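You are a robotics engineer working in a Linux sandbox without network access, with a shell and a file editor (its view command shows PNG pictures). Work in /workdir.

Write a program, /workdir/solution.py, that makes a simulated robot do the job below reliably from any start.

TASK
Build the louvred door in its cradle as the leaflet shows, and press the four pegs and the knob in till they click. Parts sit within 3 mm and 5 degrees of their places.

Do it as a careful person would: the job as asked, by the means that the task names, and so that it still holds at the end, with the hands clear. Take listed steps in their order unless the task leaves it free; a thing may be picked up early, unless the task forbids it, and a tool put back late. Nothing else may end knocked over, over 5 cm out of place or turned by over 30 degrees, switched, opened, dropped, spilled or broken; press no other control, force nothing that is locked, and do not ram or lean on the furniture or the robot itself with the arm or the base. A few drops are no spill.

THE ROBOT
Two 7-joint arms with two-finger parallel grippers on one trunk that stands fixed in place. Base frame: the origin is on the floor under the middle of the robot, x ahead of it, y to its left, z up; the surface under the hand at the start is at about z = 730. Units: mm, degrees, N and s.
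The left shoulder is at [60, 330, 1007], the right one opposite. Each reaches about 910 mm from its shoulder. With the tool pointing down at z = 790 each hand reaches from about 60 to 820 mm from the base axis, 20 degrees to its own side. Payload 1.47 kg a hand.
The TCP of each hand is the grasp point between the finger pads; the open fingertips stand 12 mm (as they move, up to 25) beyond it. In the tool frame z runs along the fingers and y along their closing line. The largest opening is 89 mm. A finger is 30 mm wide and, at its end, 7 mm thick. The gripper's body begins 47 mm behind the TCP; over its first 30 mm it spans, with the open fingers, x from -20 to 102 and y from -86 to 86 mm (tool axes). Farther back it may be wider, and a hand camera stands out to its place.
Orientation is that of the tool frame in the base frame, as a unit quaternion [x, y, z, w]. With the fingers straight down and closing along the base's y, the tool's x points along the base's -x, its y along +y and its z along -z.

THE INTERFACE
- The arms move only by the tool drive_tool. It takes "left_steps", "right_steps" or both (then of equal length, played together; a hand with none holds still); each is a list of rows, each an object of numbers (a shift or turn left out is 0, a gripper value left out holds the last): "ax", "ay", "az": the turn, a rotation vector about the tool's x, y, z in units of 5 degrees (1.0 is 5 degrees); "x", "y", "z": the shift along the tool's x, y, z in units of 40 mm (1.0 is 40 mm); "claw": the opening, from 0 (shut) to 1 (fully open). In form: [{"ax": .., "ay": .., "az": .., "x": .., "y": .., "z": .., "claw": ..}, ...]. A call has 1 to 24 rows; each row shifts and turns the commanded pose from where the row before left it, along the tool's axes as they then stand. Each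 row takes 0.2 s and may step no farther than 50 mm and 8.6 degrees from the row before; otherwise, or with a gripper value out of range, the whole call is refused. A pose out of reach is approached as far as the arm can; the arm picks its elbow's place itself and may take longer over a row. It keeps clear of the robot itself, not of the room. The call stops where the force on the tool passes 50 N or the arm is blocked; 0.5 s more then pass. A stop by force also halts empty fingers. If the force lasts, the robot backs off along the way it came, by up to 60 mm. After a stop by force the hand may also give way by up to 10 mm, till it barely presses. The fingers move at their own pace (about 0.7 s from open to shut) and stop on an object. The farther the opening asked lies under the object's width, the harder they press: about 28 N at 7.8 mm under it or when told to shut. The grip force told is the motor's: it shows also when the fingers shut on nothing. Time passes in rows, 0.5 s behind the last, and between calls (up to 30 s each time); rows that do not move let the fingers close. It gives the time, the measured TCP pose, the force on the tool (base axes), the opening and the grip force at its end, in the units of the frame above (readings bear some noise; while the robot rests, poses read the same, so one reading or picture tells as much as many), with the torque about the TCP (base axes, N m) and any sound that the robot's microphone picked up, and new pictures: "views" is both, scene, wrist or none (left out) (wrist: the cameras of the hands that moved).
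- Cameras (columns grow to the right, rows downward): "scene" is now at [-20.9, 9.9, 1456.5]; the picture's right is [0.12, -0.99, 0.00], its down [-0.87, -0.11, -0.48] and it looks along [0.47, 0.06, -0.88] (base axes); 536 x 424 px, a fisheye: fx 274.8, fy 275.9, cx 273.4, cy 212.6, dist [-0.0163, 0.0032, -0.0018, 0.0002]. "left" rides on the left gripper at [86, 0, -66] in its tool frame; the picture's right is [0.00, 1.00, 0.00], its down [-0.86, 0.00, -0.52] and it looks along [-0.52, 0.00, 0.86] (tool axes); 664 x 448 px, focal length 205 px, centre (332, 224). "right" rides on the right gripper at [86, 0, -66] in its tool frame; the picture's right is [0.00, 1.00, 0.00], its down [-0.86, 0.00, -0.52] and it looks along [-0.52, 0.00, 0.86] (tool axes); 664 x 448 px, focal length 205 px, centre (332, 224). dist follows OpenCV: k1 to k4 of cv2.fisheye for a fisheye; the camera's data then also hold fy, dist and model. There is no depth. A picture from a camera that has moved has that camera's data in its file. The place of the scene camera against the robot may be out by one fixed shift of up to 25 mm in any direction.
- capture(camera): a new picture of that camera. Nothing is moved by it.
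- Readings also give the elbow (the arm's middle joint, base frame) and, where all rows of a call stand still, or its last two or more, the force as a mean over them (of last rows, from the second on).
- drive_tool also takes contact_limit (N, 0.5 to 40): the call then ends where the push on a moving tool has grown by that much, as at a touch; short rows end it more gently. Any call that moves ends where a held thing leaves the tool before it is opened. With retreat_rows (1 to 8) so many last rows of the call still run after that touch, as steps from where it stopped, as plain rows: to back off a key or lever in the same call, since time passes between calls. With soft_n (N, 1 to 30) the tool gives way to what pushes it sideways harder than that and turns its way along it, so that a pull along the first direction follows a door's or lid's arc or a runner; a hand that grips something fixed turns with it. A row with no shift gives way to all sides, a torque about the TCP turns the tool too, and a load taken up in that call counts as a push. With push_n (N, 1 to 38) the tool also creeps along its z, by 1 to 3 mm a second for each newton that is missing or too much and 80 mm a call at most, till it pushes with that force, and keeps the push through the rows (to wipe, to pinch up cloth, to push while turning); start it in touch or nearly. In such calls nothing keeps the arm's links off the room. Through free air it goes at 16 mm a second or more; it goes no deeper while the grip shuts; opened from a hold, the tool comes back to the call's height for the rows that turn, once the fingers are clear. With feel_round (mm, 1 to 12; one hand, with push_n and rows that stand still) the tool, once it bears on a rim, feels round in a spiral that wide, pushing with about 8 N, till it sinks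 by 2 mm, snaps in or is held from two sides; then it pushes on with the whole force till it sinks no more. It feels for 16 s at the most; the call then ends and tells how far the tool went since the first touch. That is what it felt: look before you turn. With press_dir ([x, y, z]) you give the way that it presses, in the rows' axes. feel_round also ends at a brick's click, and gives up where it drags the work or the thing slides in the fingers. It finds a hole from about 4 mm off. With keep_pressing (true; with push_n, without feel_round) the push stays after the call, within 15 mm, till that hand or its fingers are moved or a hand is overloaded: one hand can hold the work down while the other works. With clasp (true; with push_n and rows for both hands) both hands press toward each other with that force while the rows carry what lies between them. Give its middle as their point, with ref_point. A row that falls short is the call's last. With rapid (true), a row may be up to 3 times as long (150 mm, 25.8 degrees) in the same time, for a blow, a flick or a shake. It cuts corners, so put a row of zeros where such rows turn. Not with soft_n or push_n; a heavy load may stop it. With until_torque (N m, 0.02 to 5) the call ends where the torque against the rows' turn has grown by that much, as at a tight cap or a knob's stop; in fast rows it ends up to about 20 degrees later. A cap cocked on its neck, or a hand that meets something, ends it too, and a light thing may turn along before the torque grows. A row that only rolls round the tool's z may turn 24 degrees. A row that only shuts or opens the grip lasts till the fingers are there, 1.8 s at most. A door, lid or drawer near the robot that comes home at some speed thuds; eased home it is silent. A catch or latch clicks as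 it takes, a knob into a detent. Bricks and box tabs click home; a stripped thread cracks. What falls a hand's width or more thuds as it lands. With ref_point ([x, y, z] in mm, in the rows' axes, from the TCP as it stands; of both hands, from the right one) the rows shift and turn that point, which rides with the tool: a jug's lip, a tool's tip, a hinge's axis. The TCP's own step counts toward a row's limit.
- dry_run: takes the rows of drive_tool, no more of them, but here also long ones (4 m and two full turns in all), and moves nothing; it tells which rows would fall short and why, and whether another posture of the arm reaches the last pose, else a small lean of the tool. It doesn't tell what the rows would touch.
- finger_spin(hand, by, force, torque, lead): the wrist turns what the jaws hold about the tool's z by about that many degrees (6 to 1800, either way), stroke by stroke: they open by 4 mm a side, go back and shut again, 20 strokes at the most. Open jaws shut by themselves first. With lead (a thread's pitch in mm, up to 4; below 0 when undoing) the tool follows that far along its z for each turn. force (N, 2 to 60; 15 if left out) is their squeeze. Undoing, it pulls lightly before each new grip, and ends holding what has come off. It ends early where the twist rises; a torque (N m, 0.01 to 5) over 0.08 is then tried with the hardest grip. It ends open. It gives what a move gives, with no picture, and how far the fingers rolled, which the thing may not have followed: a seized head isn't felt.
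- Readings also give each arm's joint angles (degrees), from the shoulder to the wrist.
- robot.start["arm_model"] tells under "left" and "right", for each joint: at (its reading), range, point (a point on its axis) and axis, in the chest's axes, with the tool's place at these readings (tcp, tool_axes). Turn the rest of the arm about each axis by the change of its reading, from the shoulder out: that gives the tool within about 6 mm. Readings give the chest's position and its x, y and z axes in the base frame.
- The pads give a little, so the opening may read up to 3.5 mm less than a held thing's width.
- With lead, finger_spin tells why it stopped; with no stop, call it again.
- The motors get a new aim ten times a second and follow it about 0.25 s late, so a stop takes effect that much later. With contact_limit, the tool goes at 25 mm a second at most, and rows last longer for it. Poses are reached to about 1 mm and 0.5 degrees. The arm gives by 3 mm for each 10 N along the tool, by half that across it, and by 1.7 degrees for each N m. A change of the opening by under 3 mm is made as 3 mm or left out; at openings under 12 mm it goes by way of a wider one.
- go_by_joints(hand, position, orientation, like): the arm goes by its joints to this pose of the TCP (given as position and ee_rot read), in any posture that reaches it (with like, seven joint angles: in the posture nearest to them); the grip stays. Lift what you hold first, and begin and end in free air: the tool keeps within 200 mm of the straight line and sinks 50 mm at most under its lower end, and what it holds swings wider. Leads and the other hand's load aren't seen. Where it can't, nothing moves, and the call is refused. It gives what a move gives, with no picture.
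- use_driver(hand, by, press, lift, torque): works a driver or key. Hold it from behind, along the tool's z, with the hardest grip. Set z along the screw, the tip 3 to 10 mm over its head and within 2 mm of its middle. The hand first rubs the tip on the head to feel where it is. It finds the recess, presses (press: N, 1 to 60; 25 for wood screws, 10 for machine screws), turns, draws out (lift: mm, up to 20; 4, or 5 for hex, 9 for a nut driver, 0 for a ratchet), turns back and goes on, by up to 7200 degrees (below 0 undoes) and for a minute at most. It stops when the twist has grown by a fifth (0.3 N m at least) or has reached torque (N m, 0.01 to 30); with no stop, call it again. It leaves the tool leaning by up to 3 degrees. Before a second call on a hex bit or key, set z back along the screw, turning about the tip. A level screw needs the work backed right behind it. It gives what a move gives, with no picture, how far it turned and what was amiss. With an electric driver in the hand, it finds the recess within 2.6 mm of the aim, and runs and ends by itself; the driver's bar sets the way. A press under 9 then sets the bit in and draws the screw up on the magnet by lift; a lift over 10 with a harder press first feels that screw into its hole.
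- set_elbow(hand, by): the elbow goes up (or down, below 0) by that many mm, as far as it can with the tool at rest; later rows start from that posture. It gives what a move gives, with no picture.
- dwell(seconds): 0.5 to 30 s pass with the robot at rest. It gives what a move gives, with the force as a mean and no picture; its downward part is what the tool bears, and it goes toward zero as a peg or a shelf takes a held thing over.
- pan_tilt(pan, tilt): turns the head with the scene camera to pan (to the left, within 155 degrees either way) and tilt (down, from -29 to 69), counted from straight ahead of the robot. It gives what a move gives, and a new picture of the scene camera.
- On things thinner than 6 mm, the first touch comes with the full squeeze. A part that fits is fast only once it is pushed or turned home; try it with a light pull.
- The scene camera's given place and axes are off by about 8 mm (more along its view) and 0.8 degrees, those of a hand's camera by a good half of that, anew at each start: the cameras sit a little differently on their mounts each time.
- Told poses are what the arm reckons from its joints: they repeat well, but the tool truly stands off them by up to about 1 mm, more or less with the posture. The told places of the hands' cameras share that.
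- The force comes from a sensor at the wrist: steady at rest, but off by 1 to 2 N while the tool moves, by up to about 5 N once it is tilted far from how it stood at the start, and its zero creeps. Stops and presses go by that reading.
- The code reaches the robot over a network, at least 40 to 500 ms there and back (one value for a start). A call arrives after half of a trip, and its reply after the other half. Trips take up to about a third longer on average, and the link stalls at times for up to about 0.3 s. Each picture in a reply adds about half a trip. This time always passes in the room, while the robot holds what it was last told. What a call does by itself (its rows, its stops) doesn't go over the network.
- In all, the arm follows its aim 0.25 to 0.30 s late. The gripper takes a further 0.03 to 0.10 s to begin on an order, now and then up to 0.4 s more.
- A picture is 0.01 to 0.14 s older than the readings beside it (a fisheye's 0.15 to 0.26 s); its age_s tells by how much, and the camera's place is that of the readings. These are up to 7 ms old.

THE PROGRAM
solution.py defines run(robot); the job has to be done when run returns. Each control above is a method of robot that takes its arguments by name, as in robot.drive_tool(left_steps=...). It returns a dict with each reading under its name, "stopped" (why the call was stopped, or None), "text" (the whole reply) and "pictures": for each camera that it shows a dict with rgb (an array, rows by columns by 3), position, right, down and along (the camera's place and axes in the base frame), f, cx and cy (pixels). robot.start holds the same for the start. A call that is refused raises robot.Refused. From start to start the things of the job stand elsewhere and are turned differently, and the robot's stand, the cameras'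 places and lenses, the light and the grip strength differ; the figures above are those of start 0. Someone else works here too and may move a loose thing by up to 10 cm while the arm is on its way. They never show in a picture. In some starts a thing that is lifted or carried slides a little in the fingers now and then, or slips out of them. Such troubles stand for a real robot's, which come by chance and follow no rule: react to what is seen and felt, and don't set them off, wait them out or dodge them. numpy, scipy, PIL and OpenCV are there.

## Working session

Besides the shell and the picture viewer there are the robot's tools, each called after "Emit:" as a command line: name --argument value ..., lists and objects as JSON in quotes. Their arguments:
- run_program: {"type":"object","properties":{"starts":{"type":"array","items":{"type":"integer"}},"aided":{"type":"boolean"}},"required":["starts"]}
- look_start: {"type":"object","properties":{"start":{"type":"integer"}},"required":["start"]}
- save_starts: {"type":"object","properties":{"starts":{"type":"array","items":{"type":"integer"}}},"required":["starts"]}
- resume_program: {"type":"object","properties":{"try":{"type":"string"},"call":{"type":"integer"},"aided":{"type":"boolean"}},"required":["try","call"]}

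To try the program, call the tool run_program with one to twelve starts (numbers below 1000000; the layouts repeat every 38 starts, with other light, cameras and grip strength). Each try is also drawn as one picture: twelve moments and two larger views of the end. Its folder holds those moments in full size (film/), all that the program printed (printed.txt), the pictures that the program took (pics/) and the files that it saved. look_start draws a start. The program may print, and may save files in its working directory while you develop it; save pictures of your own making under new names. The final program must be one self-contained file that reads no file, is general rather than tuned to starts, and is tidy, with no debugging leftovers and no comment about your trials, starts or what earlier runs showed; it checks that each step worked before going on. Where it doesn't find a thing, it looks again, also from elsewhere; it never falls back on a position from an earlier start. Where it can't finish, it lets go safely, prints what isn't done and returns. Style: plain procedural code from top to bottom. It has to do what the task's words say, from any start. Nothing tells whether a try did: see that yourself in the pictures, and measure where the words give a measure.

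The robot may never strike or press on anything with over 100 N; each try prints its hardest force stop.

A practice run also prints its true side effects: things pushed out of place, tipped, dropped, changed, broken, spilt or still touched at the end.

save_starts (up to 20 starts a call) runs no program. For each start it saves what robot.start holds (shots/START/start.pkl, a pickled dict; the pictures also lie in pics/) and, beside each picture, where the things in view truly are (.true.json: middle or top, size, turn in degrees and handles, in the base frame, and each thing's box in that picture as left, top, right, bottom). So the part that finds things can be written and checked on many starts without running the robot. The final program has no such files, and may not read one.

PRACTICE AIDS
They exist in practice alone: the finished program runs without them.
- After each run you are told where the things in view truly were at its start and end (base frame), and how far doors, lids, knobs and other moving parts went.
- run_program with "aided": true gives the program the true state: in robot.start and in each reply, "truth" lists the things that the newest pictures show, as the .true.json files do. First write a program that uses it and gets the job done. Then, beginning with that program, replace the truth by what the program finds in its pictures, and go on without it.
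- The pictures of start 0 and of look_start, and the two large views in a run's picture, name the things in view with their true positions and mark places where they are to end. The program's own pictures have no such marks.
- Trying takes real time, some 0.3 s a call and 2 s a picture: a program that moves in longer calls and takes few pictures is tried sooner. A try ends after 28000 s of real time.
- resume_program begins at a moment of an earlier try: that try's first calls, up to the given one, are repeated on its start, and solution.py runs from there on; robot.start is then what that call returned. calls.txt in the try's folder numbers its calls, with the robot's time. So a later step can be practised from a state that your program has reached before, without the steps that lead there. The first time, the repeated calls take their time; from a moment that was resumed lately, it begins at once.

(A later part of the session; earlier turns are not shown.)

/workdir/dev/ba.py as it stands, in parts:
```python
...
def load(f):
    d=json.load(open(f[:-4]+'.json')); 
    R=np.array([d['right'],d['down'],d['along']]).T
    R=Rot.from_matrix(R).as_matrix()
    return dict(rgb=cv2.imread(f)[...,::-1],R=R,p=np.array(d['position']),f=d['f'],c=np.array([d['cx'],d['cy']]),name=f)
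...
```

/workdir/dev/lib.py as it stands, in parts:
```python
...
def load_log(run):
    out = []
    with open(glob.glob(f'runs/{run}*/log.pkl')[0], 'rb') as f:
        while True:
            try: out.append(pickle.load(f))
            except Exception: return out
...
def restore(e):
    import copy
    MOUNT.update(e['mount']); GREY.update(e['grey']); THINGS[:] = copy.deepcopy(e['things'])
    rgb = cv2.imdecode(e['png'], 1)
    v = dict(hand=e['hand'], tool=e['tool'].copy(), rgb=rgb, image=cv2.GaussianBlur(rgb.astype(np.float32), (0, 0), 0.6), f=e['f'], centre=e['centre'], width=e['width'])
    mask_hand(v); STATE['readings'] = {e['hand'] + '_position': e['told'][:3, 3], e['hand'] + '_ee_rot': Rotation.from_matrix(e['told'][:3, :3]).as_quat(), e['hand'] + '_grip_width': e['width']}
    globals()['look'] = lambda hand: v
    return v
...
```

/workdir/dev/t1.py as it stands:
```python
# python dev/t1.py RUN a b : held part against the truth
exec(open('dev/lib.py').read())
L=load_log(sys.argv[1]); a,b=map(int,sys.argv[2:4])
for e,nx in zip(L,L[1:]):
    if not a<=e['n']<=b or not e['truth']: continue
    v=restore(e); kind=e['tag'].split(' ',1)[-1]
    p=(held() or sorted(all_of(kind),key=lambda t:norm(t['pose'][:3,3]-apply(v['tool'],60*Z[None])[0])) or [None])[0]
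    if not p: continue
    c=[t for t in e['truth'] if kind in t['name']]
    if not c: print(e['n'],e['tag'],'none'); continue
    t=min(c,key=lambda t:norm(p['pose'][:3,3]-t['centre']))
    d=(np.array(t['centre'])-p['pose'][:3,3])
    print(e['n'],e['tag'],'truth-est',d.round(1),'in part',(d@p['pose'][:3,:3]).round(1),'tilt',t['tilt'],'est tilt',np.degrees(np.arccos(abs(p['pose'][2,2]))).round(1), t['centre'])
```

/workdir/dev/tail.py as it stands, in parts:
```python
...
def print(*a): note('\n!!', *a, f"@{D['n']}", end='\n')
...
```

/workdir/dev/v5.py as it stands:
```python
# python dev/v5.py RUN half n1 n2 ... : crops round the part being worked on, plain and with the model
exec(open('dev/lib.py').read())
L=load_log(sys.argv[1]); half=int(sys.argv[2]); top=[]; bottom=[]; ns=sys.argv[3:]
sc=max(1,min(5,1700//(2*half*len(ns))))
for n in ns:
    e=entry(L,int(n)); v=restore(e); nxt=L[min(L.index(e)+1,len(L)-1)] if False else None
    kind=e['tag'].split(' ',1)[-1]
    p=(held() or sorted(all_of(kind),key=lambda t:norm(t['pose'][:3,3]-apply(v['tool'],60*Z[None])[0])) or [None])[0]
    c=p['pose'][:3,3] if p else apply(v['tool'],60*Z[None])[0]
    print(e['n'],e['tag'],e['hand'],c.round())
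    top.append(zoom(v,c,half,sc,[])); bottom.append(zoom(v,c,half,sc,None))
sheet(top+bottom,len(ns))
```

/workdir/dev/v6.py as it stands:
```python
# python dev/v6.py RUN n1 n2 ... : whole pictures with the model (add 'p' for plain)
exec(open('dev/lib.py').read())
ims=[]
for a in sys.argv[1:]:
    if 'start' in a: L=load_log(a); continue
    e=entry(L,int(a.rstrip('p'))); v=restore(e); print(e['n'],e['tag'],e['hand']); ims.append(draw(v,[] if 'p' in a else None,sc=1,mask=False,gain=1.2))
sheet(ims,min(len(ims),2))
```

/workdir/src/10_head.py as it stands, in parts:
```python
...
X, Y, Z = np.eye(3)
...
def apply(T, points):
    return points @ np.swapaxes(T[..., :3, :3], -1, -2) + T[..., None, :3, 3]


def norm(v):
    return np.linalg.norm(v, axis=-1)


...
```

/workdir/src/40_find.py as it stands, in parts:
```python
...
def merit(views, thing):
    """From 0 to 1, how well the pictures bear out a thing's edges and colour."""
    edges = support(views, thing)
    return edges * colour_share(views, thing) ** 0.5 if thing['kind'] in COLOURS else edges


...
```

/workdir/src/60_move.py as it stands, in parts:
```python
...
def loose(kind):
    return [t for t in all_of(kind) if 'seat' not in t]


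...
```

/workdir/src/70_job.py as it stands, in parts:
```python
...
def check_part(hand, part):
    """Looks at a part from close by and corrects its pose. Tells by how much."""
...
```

View /workdir/viz/a.png

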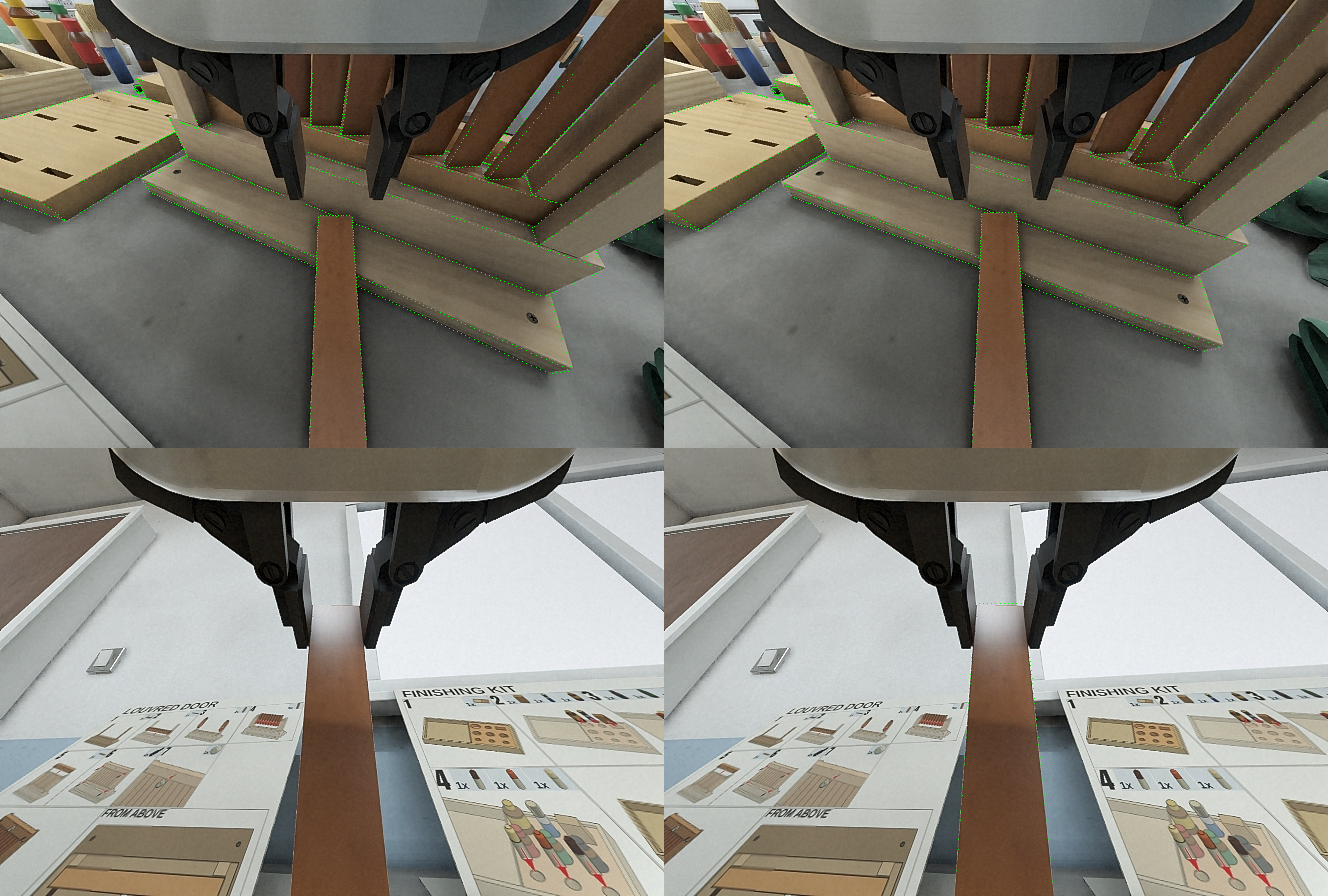

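```bash
cd /workdir && cat > dev/t11.py <<'E'
# python dev/t11.py RUN kind : where the loose parts of a kind were thought to be, whenever that changed
exec(open('dev/lib.py').read())
L=load_log(sys.argv[1]); last=None; a,b=map(int,sys.argv[3:5])
for e in L:
    if not a<=e['n']<=b: continue
    ps=[t for t in e['things'] if t['kind']==sys.argv[2] and 'seat' not in t and 'grip' not in t]
    s=' '.join(f"{t['pose'][:3,3].round(1)} ax{t['pose'][:3,2].round(2)}" for t in ps)
    tr=[(t['centre'],t['yaw'],t['tilt']) for t in (e['truth'] or []) if sys.argv[2] in t['name'] and t['centre'][2]<800 and t['tilt']>10]
    if s!=last: print(e['n'],e['tag'],s,tr)
    last=s
E
python dev/t11.py 043_start11 slat 455 750; python dev/t11.py 043_start21 slat 670 1270;  python dev/t11.py 043_start14 slat 456 705; python dev/t11.py 043_start16 slat 620 680
```

```text
455 grip slat [604.6 244.4 747.4] ax[-0.9  -0.41  0.17] [([605.0, 245.0, 746.0], -66.0, 100)]
474 survey [636.2 272.6 747.4] ax[-0.9  -0.41  0.17] [([606.0, 246.0, 746.0], -66.0, 100)]
520 survey [642.6 262.2 747. ] ax[-0.9  -0.41  0.17] [([607.0, 246.0, 746.0], -66.0, 100)]
568 survey [637.3 273.1 747.1] ax[-0.9  -0.41  0.16] [([607.0, 246.0, 746.0], -66.0, 100)]
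604 pick slat [607.3 246.  746.9] ax[-0.89 -0.42  0.17] [([607.0, 246.0, 746.0], -66.0, 100)]
615 survey [608.  246.1 747.6] ax[-0.9  -0.42  0.16] [([606.0, 253.0, 746.0], -70.0, 100)]
661 survey [638.9 278.9 747.5] ax[-0.92 -0.35  0.18] [([607.0, 254.0, 746.0], -70.0, 100)]
707 survey [640.6 280.  747. ] ax[-0.92 -0.35  0.17] [([608.0, 255.0, 746.0], -70.0, 100)]
744 pick slat [607.4 254.1 747.2] ax[ 0.92  0.36 -0.17] [([608.0, 255.0, 746.0], -70.0, 100)]
672 seat slat [371.3 130.7 733.9] ax[-0.03 -1.    0.  ] [([371.0, 130.0, 733.0], -2.0, 90)]
685 survey [371.4  94.4 733.9] ax[-0.03 -1.    0.  ] [([373.0, 96.0, 733.0], -2.0, 90)]
728 survey [372.7  96.4 733.8] ax[-0.03 -1.    0.  ] [([373.0, 96.0, 733.0], -2.0, 90)]
774 survey [374.6  59.2 733.6] ax[ 0.03  1.   -0.  ] [([375.0, 57.0, 733.0], -2.0, 90)]
815 survey [374.6  57.4 733.8] ax[-0.03 -1.    0.  ] [([375.0, 57.0, 733.0], -2.0, 90)]
851 pick slat [374.9  57.5 734. ] ax[ 0.03  1.   -0.  ] [([375.0, 57.0, 733.0], -2.0, 90)]
866 survey [364.1  50.5 783.4] ax[-0.11  0.99 -0.09] [([380.0, 64.0, 733.0], -177.0, 90)]
911 survey [379.8 105.3 733.9] ax[ 0.05 -1.    0.  ] [([383.0, 101.0, 733.0], -178.0, 90)]
956 survey [378.9 102.3 734.2] ax[ 0.03 -1.    0.  ] [([375.0, 102.0, 733.0], -178.0, 90)]
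1002 survey [376.7 126.9 733.9] ax[-0.03  1.   -0.  ] [([379.0, 127.0, 733.0], -178.0, 90)]
1048 survey [382.2 167.2 733.8] ax[ 0.03 -1.    0.  ] [([382.0, 166.0, 733.0], -179.0, 90)]
1094 survey [378.  167.4 734.5] ax[-0.02  1.   -0.  ] [([375.0, 167.0, 733.0], -178.0, 90)]
1139 survey [381.2 132.3 733.6] ax[ 0.03 -1.   -0.  ] [([381.0, 132.0, 733.0], -178.0, 90)]
1186 survey [381.6 173.3 734. ] ax[ 0.03 -1.   -0.  ] [([384.0, 167.0, 733.0], -179.0, 90)]
1233 survey [380.1 168.8 734. ] ax[ 0.01 -1.    0.  ] [([376.0, 168.0, 733.0], -179.0, 90)]
456 seat slat [434.1 389.4 732.7] ax[ 0. -1. -0.] [([433.0, 389.0, 733.0], -1.0, 90)]
470 survey [433.4 429.2 732.7] ax[ 0. -1. -0.] [([434.0, 410.0, 733.0], 0.0, 90)]
516 survey [405.  452.8 733.1] ax[0. 1. 0.] [([425.0, 426.0, 733.0], -1.0, 90)]
552 pick slat [425.3 426.  733.4] ax[-0.01 -1.   -0.01] [([425.0, 426.0, 733.0], -1.0, 90)]
563 survey [424.9 425.4 733.7] ax[-0.01 -1.    0.  ] [([427.0, 426.0, 733.0], -1.0, 90)]
601 pick slat [426.5 425.9 733.4] ax[-0.01 -1.   -0.  ] [([427.0, 426.0, 733.0], -1.0, 90)]
612 survey [426.  426.1 733.8] ax[-0.01 -1.    0.01] [([421.0, 425.0, 733.0], 0.0, 90)]
650 pick slat [420.6 425.7 733.5] ax[ 0. -1. -0.] [([421.0, 425.0, 733.0], 0.0, 90)]
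661 survey [420.3 424.7 733.7] ax[ 0. -1.  0.] [([423.0, 425.0, 733.0], 0.0, 90)]
698 pick slat [422.6 425.6 733.3] ax[-0.  1.  0.] [([423.0, 425.0, 733.0], 0.0, 90)]
621 survey [521.2 292.9 750. ] ax[-0.37 -0.93 -0.  ] [ 437.  -184.2  807.6] ax[-0.  0.  1.] [([521.0, 292.0, 751.0], 159.0, 90)]
638 survey [546.2 282.6 750. ] ax[-0.36 -0.93 -0.  ] [([526.0, 292.0, 751.0], 156.0, 90)]
673 pick slat [526.2 292.5 749.8] ax[0.41 0.91 0.  ] [ 434.8 -183.6  823. ] ax[-0.03  0.    1.  ] [([526.0, 292.0, 751.0], 156.0, 90)]
676 pick slat [526.2 292.5 749.8] ax[0.41 0.91 0.  ] [ 434.8 -179.1  822.7] ax[-0.03  0.02  1.  ] [([526.0, 292.0, 751.0], 156.0, 90)]
```

```bash
cd /workdir && sed -n '549,558p;598,607p;647,656p;695,704p' runs/043_start14/cmd.txt | cut -c1-130; grep -n "^11 slat\|^| " runs/043_start14/out.txt | cut -c1-200 | head; sed -n '848,860p;988,996p' runs/043_start21/cmd.txt | cut -c1-130;  python dev/v6.py 043_start14 552 698 043_start21 851 988
```

```text
549 990 go l (367.1 483.1 847.4) w0.0 f(0.1 1.5 1.2)  
550 992 go l (426.9 483.8 817.8) w0.0 f(0.2 1.5 1.2)  
551 993 dr l (426.9 483.8 817.9) w45.9 f(0.1 1.4 1.3)  
552 994 dr l (426.9 483.8 817.9) w45.9 f(0.2 1.4 1.1)  
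553 995 dr l (425.6 483.1 778.4) w45.9 f(0.3 1.4 0.9)  
554 996 dr l (425.6 484.2 769.7) w45.9 f(0.3 1.3 1.1) 6 
555 998 dr l (426.0 483.1 757.3) w45.9 f(-0.2 1.4 1.0) 4 
556 999 dr l (426.5 483.1 760.1) w0.0 f(-1.1 0.8 7.5)  
557 1001 dr l (426.2 483.2 760.8) w11.6 f(-1.0 1.6 3.8)  
558 1003 dr l (426.1 483.1 797.4) w11.9 f(-0.1 1.6 1.1) 8 
598 1097 go l (426.9 483.9 987.3) w0.0 f(0.0 1.2 1.0)  
599 1098 go l (427.0 484.5 817.3) w0.0 f(-0.2 1.2 0.9)  
600 1100 dr l (427.1 484.5 817.7) w45.9 f(0.0 1.3 1.0)  
601 1101 dr l (427.1 484.5 817.7) w45.9 f(-0.1 1.3 1.1)  
602 1102 dr l (426.5 484.0 779.0) w45.9 f(0.2 1.3 1.0)  
603 1103 dr l (427.5 484.4 768.5) w45.9 f(-0.1 1.3 1.0) 6 
604 1105 dr l (426.2 484.3 757.3) w45.9 f(0.0 1.3 1.2) 4 
605 1106 dr l (427.2 484.4 760.2) w0.0 f(-0.3 0.4 6.9)  
606 1108 dr l (427.3 484.6 761.2) w11.9 f(-0.2 1.0 3.8)  
607 1110 dr l (426.4 485.1 796.5) w11.9 f(0.1 1.1 0.9) 8 
647 1201 go l (421.8 483.5 917.1) w0.0 f(0.1 1.2 1.0)  
648 1203 go l (421.9 483.3 817.2) w0.0 f(0.1 1.3 0.8)  
649 1204 dr l (421.7 483.4 817.1) w45.9 f(-0.1 1.1 0.9)  
650 1205 dr l (421.7 483.5 817.1) w45.9 f(0.2 1.1 0.8)  
651 1206 dr l (420.8 482.7 779.6) w45.9 f(0.3 1.3 0.4)  
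652 1207 dr l (419.9 482.5 769.5) w45.9 f(0.0 1.1 0.7) 6 
653 1209 dr l (420.6 483.6 757.7) w45.9 f(0.3 1.3 0.8) 4 
654 1210 dr l (421.2 483.8 760.1) w0.0 f(-0.2 1.9 6.9)  
655 1212 dr l (420.9 483.5 760.9) w11.6 f(-0.9 1.1 3.4)  
656 1214 dr l (420.7 483.0 796.8) w11.9 f(0.2 1.1 0.7) 8 
695 1306 go l (364.7 483.6 947.0) w0.0 f(0.2 1.1 1.2)  
696 1307 go l (424.6 483.8 816.9) w0.0 f(0.1 1.1 1.1)  
697 1308 dr l (424.1 483.3 817.1) w45.6 f(-0.2 1.4 0.9)  
698 1309 dr l (424.1 483.3 817.1) w45.6 f(0.0 1.4 1.0)  
699 1310 dr l (423.1 484.3 778.5) w45.6 f(0.1 1.4 1.0)  
700 1312 dr l (423.5 484.3 769.6) w45.6 f(0.1 1.1 1.0) 6 
701 1313 dr l (423.3 483.6 756.9) w45.6 f(0.3 1.2 1.0) 4 
702 1314 dr l (423.2 483.7 760.2) w0.0 f(-0.1 1.2 2.0)  stopped in row 1 (left hand): the force on the too
703 1316 dr l (423.2 484.1 761.0) w11.9 f(0.2 1.6 3.1)  
704 1318 dr l (424.8 483.8 800.6) w11.9 f(0.0 1.2 0.9) 8 
19:11 slat@456 | shove slat(-0.1 45.0)l t18@456 (-0.7 39.9) survey t=856 cpu=24 cradle(495.0 260.4) 
20:| shove slat(-34.8 45.2)l t18@503 short7@511 short4@512 (-29.2 42.9) survey t=954 cpu=25 cradle(495.0 260.3) 
21:| L c22 w30 t1>90 d1.1 m87@552 
24:11 slat@596 | L c28 w30 t0>90 d1.4 m92@601 
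27:11 slat@645 | L c24 w30 t1>90 d1.2 m83@650 
30:11 slat@693 | L c28 w30 t1>90 d1.0 m92@698 [stop@702 stopped in row 1 (left hand): the force on the tool passed i] 
847 1697 go r (300.1 -480.5 1130.3) w0.0 f(-0.4 -1.1 -0.4)  
848 1700 go l (311.7 -0.4 947.7) w0.0 f(0.6 -0.4 -1.2)  
849 1702 go l (372.5 -0.4 817.9) w0.0 f(0.6 -0.4 -1.2)  
850 1703 dr l (372.5 -0.2 817.7) w45.6 f(0.5 -0.3 -1.0)  
851 1704 dr l (372.5 -0.2 817.7) w45.6 f(0.5 -0.3 -1.1)  
852 1706 dr l (371.7 -1.1 780.3) w45.6 f(0.4 -0.5 -1.0)  
853 1707 dr l (372.7 -0.9 769.6) w45.6 f(0.3 -0.5 -1.1) 6 
854 1709 dr l (373.5 -1.8 758.1) w45.6 f(0.3 -0.4 -1.2) 4 
855 1710 dr l (373.5 -1.6 758.4) w29.5 f(0.3 -0.4 -1.4)  
856 1712 dr l (373.0 -1.8 769.6) w29.5 f(0.5 -0.4 -1.6)  
857 1713 dr l (374.0 -0.7 785.1) w29.2 f(0.4 -0.5 -1.0)  
858 1715 dr l (373.1 -2.3 805.8) w29.5 f(0.3 -0.5 -1.3)  
859 1717 go l (367.3 -5.5 813.0) w0.0 f(-0.1 -0.4 -0.7)  stopped (left hand): the held thing left the tool;
987 2001 go r (482.6 -108.5 1013.9) w0.0 f(-0.5 -0.4 -0.4)  
988 2002 dr r (482.5 -108.4 1013.8) w0.0 f(-0.7 -0.3 -0.5)  
989 2028 dr r (482.5 -108.4 1013.8) w0.0 f(-0.4 -0.3 -0.4)  
990 2030 go r (352.3 45.2 915.8) w0.0 f(-0.3 -0.5 -0.4)  
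991 2032 go r (349.0 101.7 826.0) w0.0 f(-0.3 -0.2 -0.4)  
992 2033 dr r (360.6 100.5 793.0) w0.0 f(-0.3 -0.2 -0.3)  
993 2035 dr r (366.8 101.6 768.5) w0.0 f(-0.2 -0.4 -0.3) 5 
994 2037 dr r (367.6 102.2 762.2) w0.0 f(-0.1 -0.3 -0.1) 3 stopped in row 5 (right hand): the force on the to
995 2040 dr r (369.0 130.6 762.0) w0.0 f(-0.2 -0.1 -0.3)  stopped in row 12 (right hand): the force on the t
552 pick slat left
698 pick slat left
851 pick slat left
988 survey right
```

View /workdir/viz/a.png

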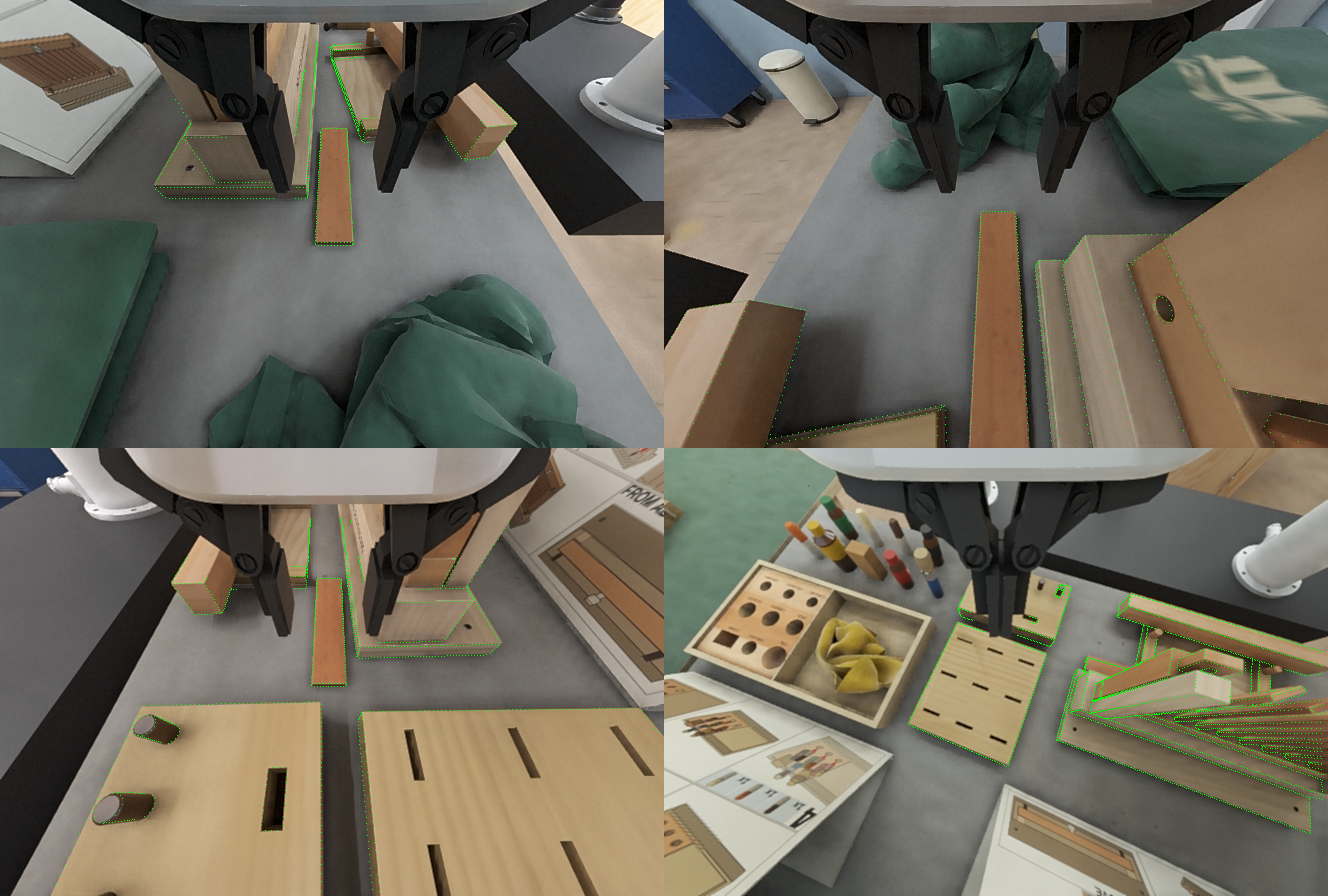

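```bash
cd /workdir && python dev/t1.py 043_start16 165 230 | cut -c1-170; python dev/t1.py 043_start16 383 440 | cut -c1-170; python dev/t1.py 043_start21 299 435 | cut -c1-170; python dev/v5.py 043_start16 70 169 195 386 389 392
```

```text
165 seat rail truth-est [ 0.9 -1.5 -9.5] in part [ 0.9 -1.5 -9.5] tilt 0 est tilt 0.3 [445.0, 60.0, 874.0]
169 pick slat truth-est [-0.3 -0.4 -0.2] in part [ 0.3  0.4 -0.2] tilt 0 est tilt 0.6 [437.0, -62.0, 808.0]
179 grip slat truth-est [  2.5  -3.5 -12.3] in part [ -0.    4.3 -12.3] tilt 2 est tilt 0.2 [415.0, 287.0, 902.0]
181 grip slat truth-est [ 1.4 -2.3 10.9] in part [ 0.1  2.7 10.9] tilt 1 est tilt 0.3 [430.0, 305.0, 926.0]
183 grip slat truth-est [ 0.9 -0.6 -0.1] in part [-0.4  1.  -0.1] tilt 1 est tilt 0.4 [446.0, 322.0, 915.0]
192 seat slat truth-est [ 0.3 -0.2 -7.9] in part [-0.1  0.3 -7.9] tilt 0 est tilt 0.3 [445.0, 323.0, 868.0]
195 pick slat truth-est [-0.1 -0.7 -0.3] in part [ 0.1  0.7 -0.2] tilt 0 est tilt 0.4 [507.0, -63.0, 808.0]
206 pick slat truth-est [-0.5 -0.8 -0.4] in part [ 0.5  0.8 -0.4] tilt 0 est tilt 1.0 [506.0, -62.0, 808.0]
217 pick slat truth-est [-0.5 -1.9 -0.6] in part [ 0.6  1.9 -0.5] tilt 0 est tilt 1.6 [505.0, -62.0, 808.0]
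228 pick slat truth-est [-0.5 -1.7 -0.7] in part [ 0.6  1.7 -0.6] tilt 0 est tilt 1.6 [504.0, -62.0, 808.0]
383 seat slat truth-est [ 0.3  0.7 -7.9] in part [-0.6 -0.3 -7.9] tilt 0 est tilt 0.5 [445.0, 211.0, 868.0]
386 pick slat truth-est [-0.3  0.4 -0.1] in part [ 0.3 -0.4 -0.1] tilt 0 est tilt 0.4 [436.0, -183.0, 808.0]
389 pick slat truth-est [ 0.1 -5.7  0. ] in part [0.2 5.7 0.1] tilt 0 est tilt 1.0 [436.0, -183.0, 808.0]
392 pick slat truth-est [-0.1 -9.1 -0.5] in part [0.3 9.1 0.1] tilt 0 est tilt 3.5 [436.0, -183.0, 808.0]
402 grip slat truth-est [ 4.8 -7.2  1.1] in part [0.2 8.7 1.1] tilt 3 est tilt 0.2 [405.0, 176.0, 915.0]
404 grip slat truth-est [ 4.3 -6.4 25.3] in part [ 0.1  7.8 25.3] tilt 3 est tilt 0.1 [427.0, 176.0, 941.0]
406 grip slat truth-est [ 4.2 -5.8 23.8] in part [-0.1  6.9 23.8] tilt 2 est tilt 0.5 [448.0, 177.0, 939.0]
434 grip slat truth-est [ 3.7 -5.2  0.4] in part [-0.   6.4  0.1] tilt 3 est tilt 2.3 [406.0, 177.0, 914.0]
436 grip slat truth-est [ 3.2 -4.2  5.9] in part [-0.2  5.3  5.9] tilt 2 est tilt 0.2 [425.0, 180.0, 921.0]
438 grip slat truth-est [ 2.9 -4.3  5.8] in part [0.  5.2 5.9] tilt 2 est tilt 0.4 [448.0, 178.0, 921.0]
299 seat slat truth-est [ 0.8 -0.1 -7.5] in part [-0.5  0.6 -7.5] tilt 0 est tilt 0.3 [445.0, 204.0, 868.0]
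302 pick slat truth-est [-0.2 -0.8 -1.5] in part [ 0.2  0.8 -1.5] tilt 0 est tilt 0.5 [416.0, -182.0, 808.0]
305 pick slat truth-est [-0.9 -5.6 -1.3] in part [ 0.9  5.6 -1.2] tilt 0 est tilt 1.1 [416.0, -182.0, 808.0]
315 grip slat truth-est [ 3.5 -4.5 -1.2] in part [-0.3  5.7 -1.2] tilt 1 est tilt 0.0 [403.0, 172.0, 913.0]
317 grip slat truth-est [ 3.3 -5.   2.2] in part [0.2 6.  2.3] tilt 1 est tilt 0.2 [425.0, 172.0, 917.0]
319 grip slat truth-est [ 2.6 -3.1  7.9] in part [-0.3  4.1  7.9] tilt 0 est tilt 0.3 [447.0, 173.0, 923.0]
345 grip slat truth-est [ 3.2 -5.3  0.3] in part [0.5 6.2 0.4] tilt 1 est tilt 1.0 [404.0, 173.0, 913.0]
347 grip slat truth-est [ 2.5 -3.8  1.1] in part [0.1 4.5 1.1] tilt 1 est tilt 0.2 [426.0, 173.0, 916.0]
349 grip slat truth-est [ 0.4 -1.2  1.2] in part [0.3 1.2 1.2] tilt 1 est tilt 0.4 [445.0, 175.0, 916.0]
373 grip slat truth-est [ 0.2 -1.4  0.5] in part [0.6 1.3 0.5] tilt 0 est tilt 1.8 [402.0, 174.0, 913.0]
375 grip slat truth-est [ 1.3 -2.9  0.9] in part [0.6 3.2 0.9] tilt 0 est tilt 0.2 [424.0, 174.0, 916.0]
377 grip slat truth-est [ 1.6 -2.8  1.6] in part [0.3 3.2 1.6] tilt 0 est tilt 0.2 [446.0, 174.0, 916.0]
403 grip slat truth-est [ 1.6 -2.4  0.3] in part [0.  2.9 0.3] tilt 0 est tilt 0.1 [403.0, 174.0, 914.0]
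405 grip slat truth-est [ 2.5 -3.   0.1] in part [-0.3  3.8  0.1] tilt 0 est tilt 0.3 [425.0, 174.0, 915.0]
407 grip slat truth-est [ 1.  -2.5  1.6] in part [0.6 2.6 1.5] tilt 1 est tilt 0.3 [446.0, 174.0, 916.0]
169 pick slat left [437. -62. 808.]
195 pick slat left [507. -62. 808.]
386 pick slat left [ 436. -183.  808.]
389 pick slat left [ 436. -177.  808.]
392 pick slat left [ 436. -174.  808.]
```

View /workdir/viz/a.png

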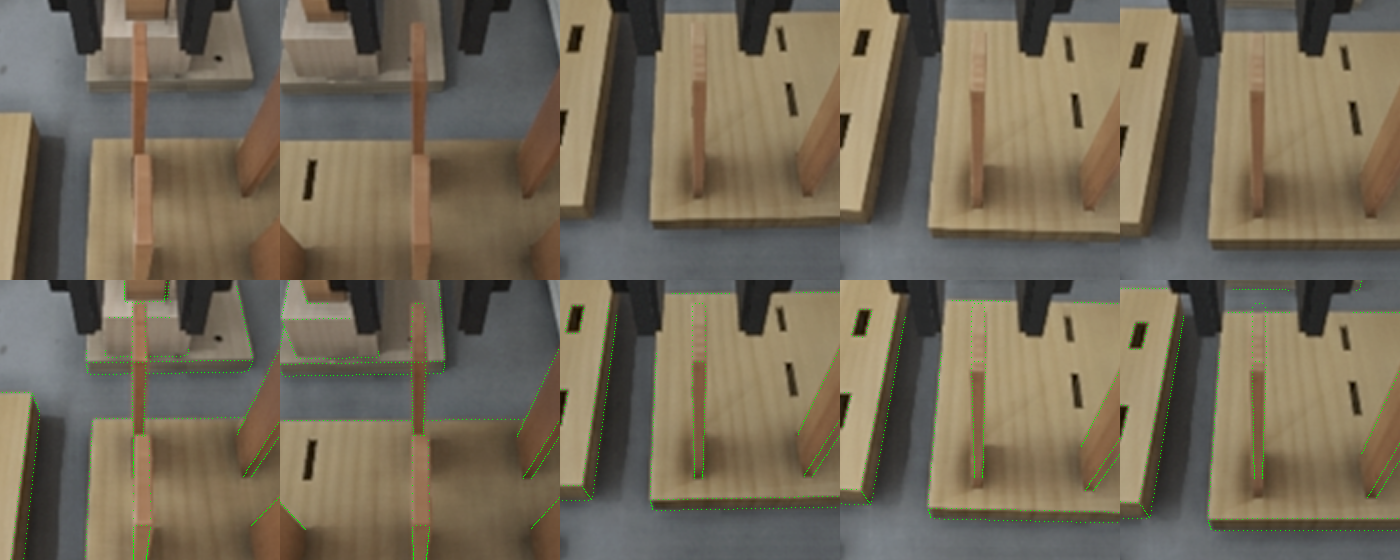

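```bash
cd /workdir && sed -n 140,175p src/20_models.py; sed -n 75,188p src/30_vision.py; cat dev/g4.py
```

```text
    'knob': turned_shape(3, 4, (4.5, -16.5, -6.5), (7, -6.5, 0.5), (12.2, 0.5, 16.4)),
}
FIXTURES = ('cradle', 'rail block', 'slat block')
COUNTS = {'hinge stile': 1, 'knob stile': 1, 'rail': 2, 'slat': 9, 'peg': 4, 'knob': 1}

# Colours against the grey bench, as redness, warmth and brightness (see tints), and their spread.
WOOD = (-0.03, 0.6, 0.1), (0.11, 0.25, 0.7)
COLOURS = {'hinge stile': WOOD, 'knob stile': WOOD, 'rail': WOOD, 'slat': ((0.02, 0.75, 0), (0.12, 0.3, 0.7)),
           'peg': ((0.1, 0.29, -0.7), (0.07, 0.15, 0.45)), 'knob': ((0, -0.04, 0.75), (0.08, 0.12, 0.3))}

# Where the parts are kept: block, and poses in the block's frame.
STORES = {
    'slat': ('slat block', [shift((x, y, 78.5)) for x in (-70, 0, 70) for y in (-60, 0, 60)]),
    'rail': ('rail block', [shift((35, y, 90)) for y in (-40, 40)]),
    'peg': ('rail block', [shift((-35, y, 29)) for y in (-38, 0, 38, 76)]),
    'knob': ('rail block', [shift((-35, -76, 36.5))]),
}
# Where a part can lie on top of its block between two grips.
LAID_DOWN = {'peg': [frame(turn(yaw * Z) @ turn(90 * Y), (0, y, 36)) for y in (-20, 50) for yaw in (0, 90, 270)],
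             'rail': [frame(turn(90 * Z) @ turn(90 * Y), (20, 10, 44))]}


def all_of(kind):
    return [t for t in THINGS if t['kind'] == kind]


def the(kind):
    return all_of(kind)[0]


def without(*things):
    return [t for t in THINGS if not any(t is other for other in things)]


def gripper_boxes(width):
    """The hand in the tool frame at this opening: pads first, then ribs, knuckles, body and camera."""
    eye = camera(view)[:3, 3]
    chosen, points = [], []
    for thing in things:
        model = SHAPES[thing['kind']]
        world = apply(thing['pose'], model['points'])
        shown = facing(model, apply(inverse(thing['pose']), eye[None])[0])
        shown &= thing['view'] is view if 'view' in thing else view['free'][pixel_index(view, project(view, world))]
        chosen.append(np.flatnonzero(shown))
        points.append(world[shown])
    present = {id(t): t for t in [*THINGS, *things] if t.get('view', view) is view}
    frames, half = solids_of(present.values(), 'cores')
    hidden = np.split(blocked(eye, np.concatenate(points), frames, half - 0.6), np.cumsum([len(c) for c in chosen]))
    return [c[~h] for c, h in zip(chosen, hidden)]


def match_edges(view, thing, chosen, reach):
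    """Looks across each sample for the picture's edge: points, normals, offsets (px) and weights."""
    model = SHAPES[thing['kind']]
    points = apply(thing['pose'], model['points'][chosen])
    pixels = project(view, points)
    along = unit(project(view, points + 0.1 * model['tangent'][chosen] @ thing['pose'][:3, :3].T) - pixels)
    across = along[:, ::-1] * (-1, 1)
    steps = np.arange(-reach - 1, reach + 1.01, 0.5)
    lines = []
    for side in (-1, 0, 1):
        at = (pixels[:, None] + steps[:, None] * across[:, None] + side * along[:, None]).astype(np.float32)
        lines.append(cv2.remap(view['image'], at[..., 0], at[..., 1], cv2.INTER_CUBIC, borderMode=cv2.BORDER_REPLICATE))
    profile = sum(lines) / 3
    slope, askew = norm(profile[:, 2:] - profile[:, :-2]), norm(lines[2] - lines[0])[:, 2:-2] / 2
    middle = slope[:, 1:-1]
    peak = (middle >= slope[:, 2:]) & (middle > slope[:, :-2]) & (askew < 0.6 * middle)
    merit = peak * np.sqrt(middle) * np.exp(-(steps[2:-2] / reach) ** 2)
    row, best = np.arange(len(points)), merit.argmax(1) + 1
    before, top, after = slope[row, best - 1], slope[row, best], slope[row, best + 1]
    offset = steps[best + 1] + 0.25 * np.clip((before - after) / np.minimum(before - 2 * top + after, -1e-6), -1, 1)
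    contrast = top / (25 + profile[row, best + 1].mean(1))
    return points, across, offset, np.clip((contrast - 0.025) / 0.075, 0, 1) * (merit.max(1) > 0)


def freedom(things, shifts, turns, pivot=None):
    """Lets things move as one in a fit, by about so many mm and degrees along and about the pivot's axes."""
    pivot = shift(things[0]['pose'][:3, 3]) if pivot is None else pivot
    return things, pivot, np.r_[np.ones(3) * shifts, np.ones(3) * turns]


def fit(views, freedoms, reaches=(4, 3, 2, 1.5), calibrate=False):
    """Moves things, and with calibrate the cameras too, till their edges lie on those in the pictures."""
    things = list({id(t): t for group, _, _ in freedoms for t in group}.values())
    spread = [s for _, _, s in freedoms]
    if calibrate:
        spread += [np.repeat((4, 0.4), 3)] * 2 + [np.repeat((0.3, 0.05), 3)] * len(views)
    spread = np.concatenate(spread)
    total = np.zeros(len(spread))
    for stage, reach in enumerate(reaches):
        if stage % 2 == 0:
            seen = [visible(view, things) for view in views]
        blocks = []
        for v, view in enumerate(views):
            C = camera(view)
            for thing, chosen in zip(things, seen[v]):
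                if len(chosen) < 3:
                    continue
                points, across, offset, weight = match_edges(view, thing, chosen, reach)
                local = (points - C[:3, 3]) @ C[:3, :3]
                pull = np.c_[across, -np.sum(across * local[:, :2], 1) / local[:, 2]] * view['f'] / local[:, 2:]
                pull = pull @ C[:3, :3].T
                movers = [(k, pivot, 1) for k, (group, pivot, _) in enumerate(freedoms) if any(t is thing for t in group)]
                if calibrate:
                    movers.append((len(freedoms) + HANDS.index(view['hand']), C, -1))
                if calibrate and 'view' not in thing:
                    movers.append((len(freedoms) + 2 + v, C, -1))
                jacobian = np.hstack([sign * np.c_[pull @ P[:3, :3], np.radians(np.cross(points - P[:3, 3], pull)) @ P[:3, :3]]
                                      for _, P, sign in movers])
                columns = np.concatenate([6 * k + np.arange(6) for k, _, _ in movers])
                blocks.append((columns, jacobian, offset, weight * SHAPES[thing['kind']]['weight'][chosen]))
        step = np.zeros(len(spread))
        for scale in (0.6, 0.3, 0.2, 0.2):
            normal, right = np.diag(spread ** -2.0), -total / spread ** 2
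            for columns, jacobian, offset, weight in blocks:
                robust = weight / (1 + ((offset - jacobian @ step[columns]) / (scale * reach)) ** 2)
                normal[np.ix_(columns, columns)] += jacobian.T @ (robust[:, None] * jacobian)
                right[columns] += jacobian.T @ (robust * offset)
            step = np.linalg.solve(normal, right)
        total += step
        moves = [twist(six) for six in step.reshape(-1, 6)]
        for (group, pivot, _), move in zip(freedoms, moves):
            for thing in group:
                thing['pose'] = pivot @ move @ inverse(pivot) @ thing['pose']
        if calibrate:
            for hand, move in zip(HANDS, moves[len(freedoms):]):
                MOUNT[hand] = MOUNT[hand] @ move
            for view, move in zip(views, moves[len(freedoms) + 2:]):
                before, view['tool'] = view['tool'], camera(view) @ move @ inverse(MOUNT[view['hand']])
                for finger in [t for t in things if t.get('view') is view]:
                    finger['pose'] = view['tool'] @ inverse(before) @ finger['pose']


def agreement(views, thing):
    """How much of a thing's edges the pictures bear out, and how much of them is in view."""
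    model, hits, total = SHAPES[thing['kind']], 0, 0
    for view in views:
        chosen = visible(view, [thing])[0]
        if len(chosen):
            points, _, offset, contrast = match_edges(view, thing, chosen, 1.5)
            sight = unit(points - camera(view)[:3, 3]) @ thing['pose'][:3, :3]
            weight = model['weight'][chosen] * norm(np.cross(sight, model['tangent'][chosen]))
            hits += np.sum(weight * np.sqrt(contrast) * np.exp(-(offset / 0.9) ** 4))
            total += weight.sum()
    return hits, total


def support(views, thing):
    hits, total = agreement(views, thing)
    return hits / (total + 5)
# python dev/g4.py RUN n n RUN n : replays check_part
exec(open('dev/lib.py').read())
ims=[]
for n in sys.argv[1:]:
    if 'start' in n: L=load_log(n); continue
    e=entry(L,int(n)); v=restore(e); kind=e['tag'].split(' ',1)[-1]
    p=sorted(all_of(kind),key=lambda t:norm(t['pose'][:3,3]-apply(v['tool'],75*Z[None])[0]))[0]; t=time.time()
    try: d=check_part(e['hand'],p)
    except Trouble as x: d=-1
    print(e['n'], round(float(d),1), round(float(merit([v],p)),2), round(float(support([v],p)),2), p['pose'][:3,3].round(1), f'{time.time()-t:.1f}s'); ims.append(zoom(v,p['pose'][:3,3],30,4,None))
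sheet(ims,7)
```

```bash
cd /workdir && cat dev/lib.py | sed -n 70,120p | grep -n "def " ; cat > dev/g10.py <<'E'
# replays check_part on slats standing in their block, against the truth
exec(open('dev/lib.py').read())
import os
if not os.path.exists('dev/slatpicks.pkl'):
    C=[]
    for d in sorted(glob.glob('runs/039*')+glob.glob('runs/043*')):
        try: L=load_log(d[5:])
        except Exception as x: continue
        C+=[(d[5:],e) for e in L if e['tag'] in ('pick slat','pick rail') and e['truth']]
    pickle.dump(C,open('dev/slatpicks.pkl','wb'))
rows={}
for d,e in pickle.load(open('dev/slatpicks.pkl','rb')):
    kind=e['tag'][5:]
    if kind!=sys.argv[1]: continue
    v=restore(e); p=sorted(loose(kind),key=lambda t:norm(t['pose'][:3,3]-apply(v['tool'],130*Z[None])[0]))[0]
    c=[t for t in e['truth'] if kind in t['name']]; t=min(c,key=lambda t:norm(p['pose'][:3,3]-t['centre']))
    if t['tilt']>5 or norm(p['pose'][:3,3]-t['centre'])>20: continue
    def err(): 
        P=p['pose']; s=np.sign(P[2,2]); top=P[:3,3]+60*s*P[:3,2]; return np.r_[(top-t['centre']-60*Z)@P[:3,:3],np.degrees(P[2,1])]
    a=err()
    try: m=check_part(e['hand'],p)
    except Trouble: m=-1
    rows.setdefault(d,[]).append(np.r_[a,err(),m,t['tilt'],e['n'],merit([v],p)])
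for d,r in rows.items():
    r=np.array(r); print(d[:3],d[9:],len(r),'before',abs(r[:,:4]).max(0).round(1),'after',abs(r[:,4:8]).max(0).round(1),'moved',r[:,8].max().round(1),r[:,8].min().round(1),'tilt',r[:,9].max(),'merit',r[:,11].min().round(2))
r=np.concatenate(list(rows.values())); print(np.sqrt((r[:,:8]**2).mean(0)))
E
time python dev/g10.py slat
```

```text
7:def world(s):
10:def crop(view, thing, half=70, sc=2, **kw):
14:def topmap(sc=0.6, view=None):
23:def load_log(run):
29:def entry(L, n): return min(L, key=lambda e: abs(e['n'] - n))
30:def restore(e):
38:def zoom(view, point, half=60, sc=5, things=None, gain=1.2):
039 12 9 before [2.1 1.1 0.2 0.4] after [1.  1.8 0.4 0.7] moved 5.4 1.7 tilt 0.0 merit 0.66
039 15 9 before [0.5 1.  1.3 0.2] after [0.5 0.8 1.5 1.4] moved 3.9 1.1 tilt 0.0 merit 0.75
039 17 10 before [1.2 0.9 1.5 0.4] after [1.1 0.9 1.6 1.5] moved 4.0 0.3 tilt 0.0 merit 0.64
039 22 9 before [0.6 0.7 0.8 0.6] after [0.8 1.1 1.  1.6] moved 3.3 1.0 tilt 0.0 merit 0.76
039 23 9 before [0.1 0.9 1.7 0.2] after [1.3 0.7 1.6 1.5] moved 4.5 0.4 tilt 0.0 merit 0.6
039 26 9 before [0.5 0.4 0.6 0.2] after [0.5 0.7 0.8 0.6] moved 1.5 0.3 tilt 0.0 merit 0.66
039 27 13 before [1.8 2.1 0.5 2.4] after [1.9 2.1 0.6 2.4] moved 7.2 0.8 tilt 0.0 merit 0.63
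039 31 11 before [0.4 1.3 1.3 0.4] after [0.8 1.  1.2 1.6] moved 3.8 0.8 tilt 0.0 merit 0.46
039 35 9 before [1.6 1.1 1.1 0.4] after [1.1 0.9 1.4 2.7] moved 5.0 0.6 tilt 0.0 merit 0.56
039 7 13 before [2.7 1.  2.  0.3] after [4.  3.7 2.3 0.9] moved 3.2 0.9 tilt 3.0 merit 0.37
043 11 9 before [1.1 0.8 1.6 0.3] after [0.8 1.  1.5 1.1] moved 2.5 0.7 tilt 0.0 merit 0.82
043 13 9 before [1.8 1.6 1.8 0.4] after [1.4 1.1 2.1 1. ] moved 3.0 0.9 tilt 0.0 merit 0.63
043 14 9 before [0.6 0.6 0.8 0.3] after [1.  1.  1.1 1.4] moved 4.5 0.8 tilt 0.0 merit 0.69
043 16 16 before [2.8 5.5 0.8 3.5] after [0.5 5.7 1.1 3.5] moved 7.5 1.0 tilt 0.0 merit 0.55
043 20 10 before [0.7 0.8 1.  0.4] after [0.6 1.  1.4 1.6] moved 4.2 0.7 tilt 0.0 merit 0.75
043 21 13 before [2.4 4.8 1.5 1.1] after [1.2 5.3 1.5 1.4] moved 10.6 0.5 tilt 1.0 merit 0.4
[0.83 0.98 0.95 0.47 0.67 1.23 1.   0.86]
real	0m13.843s
user	0m23.790s
sys	0m1.561s
```

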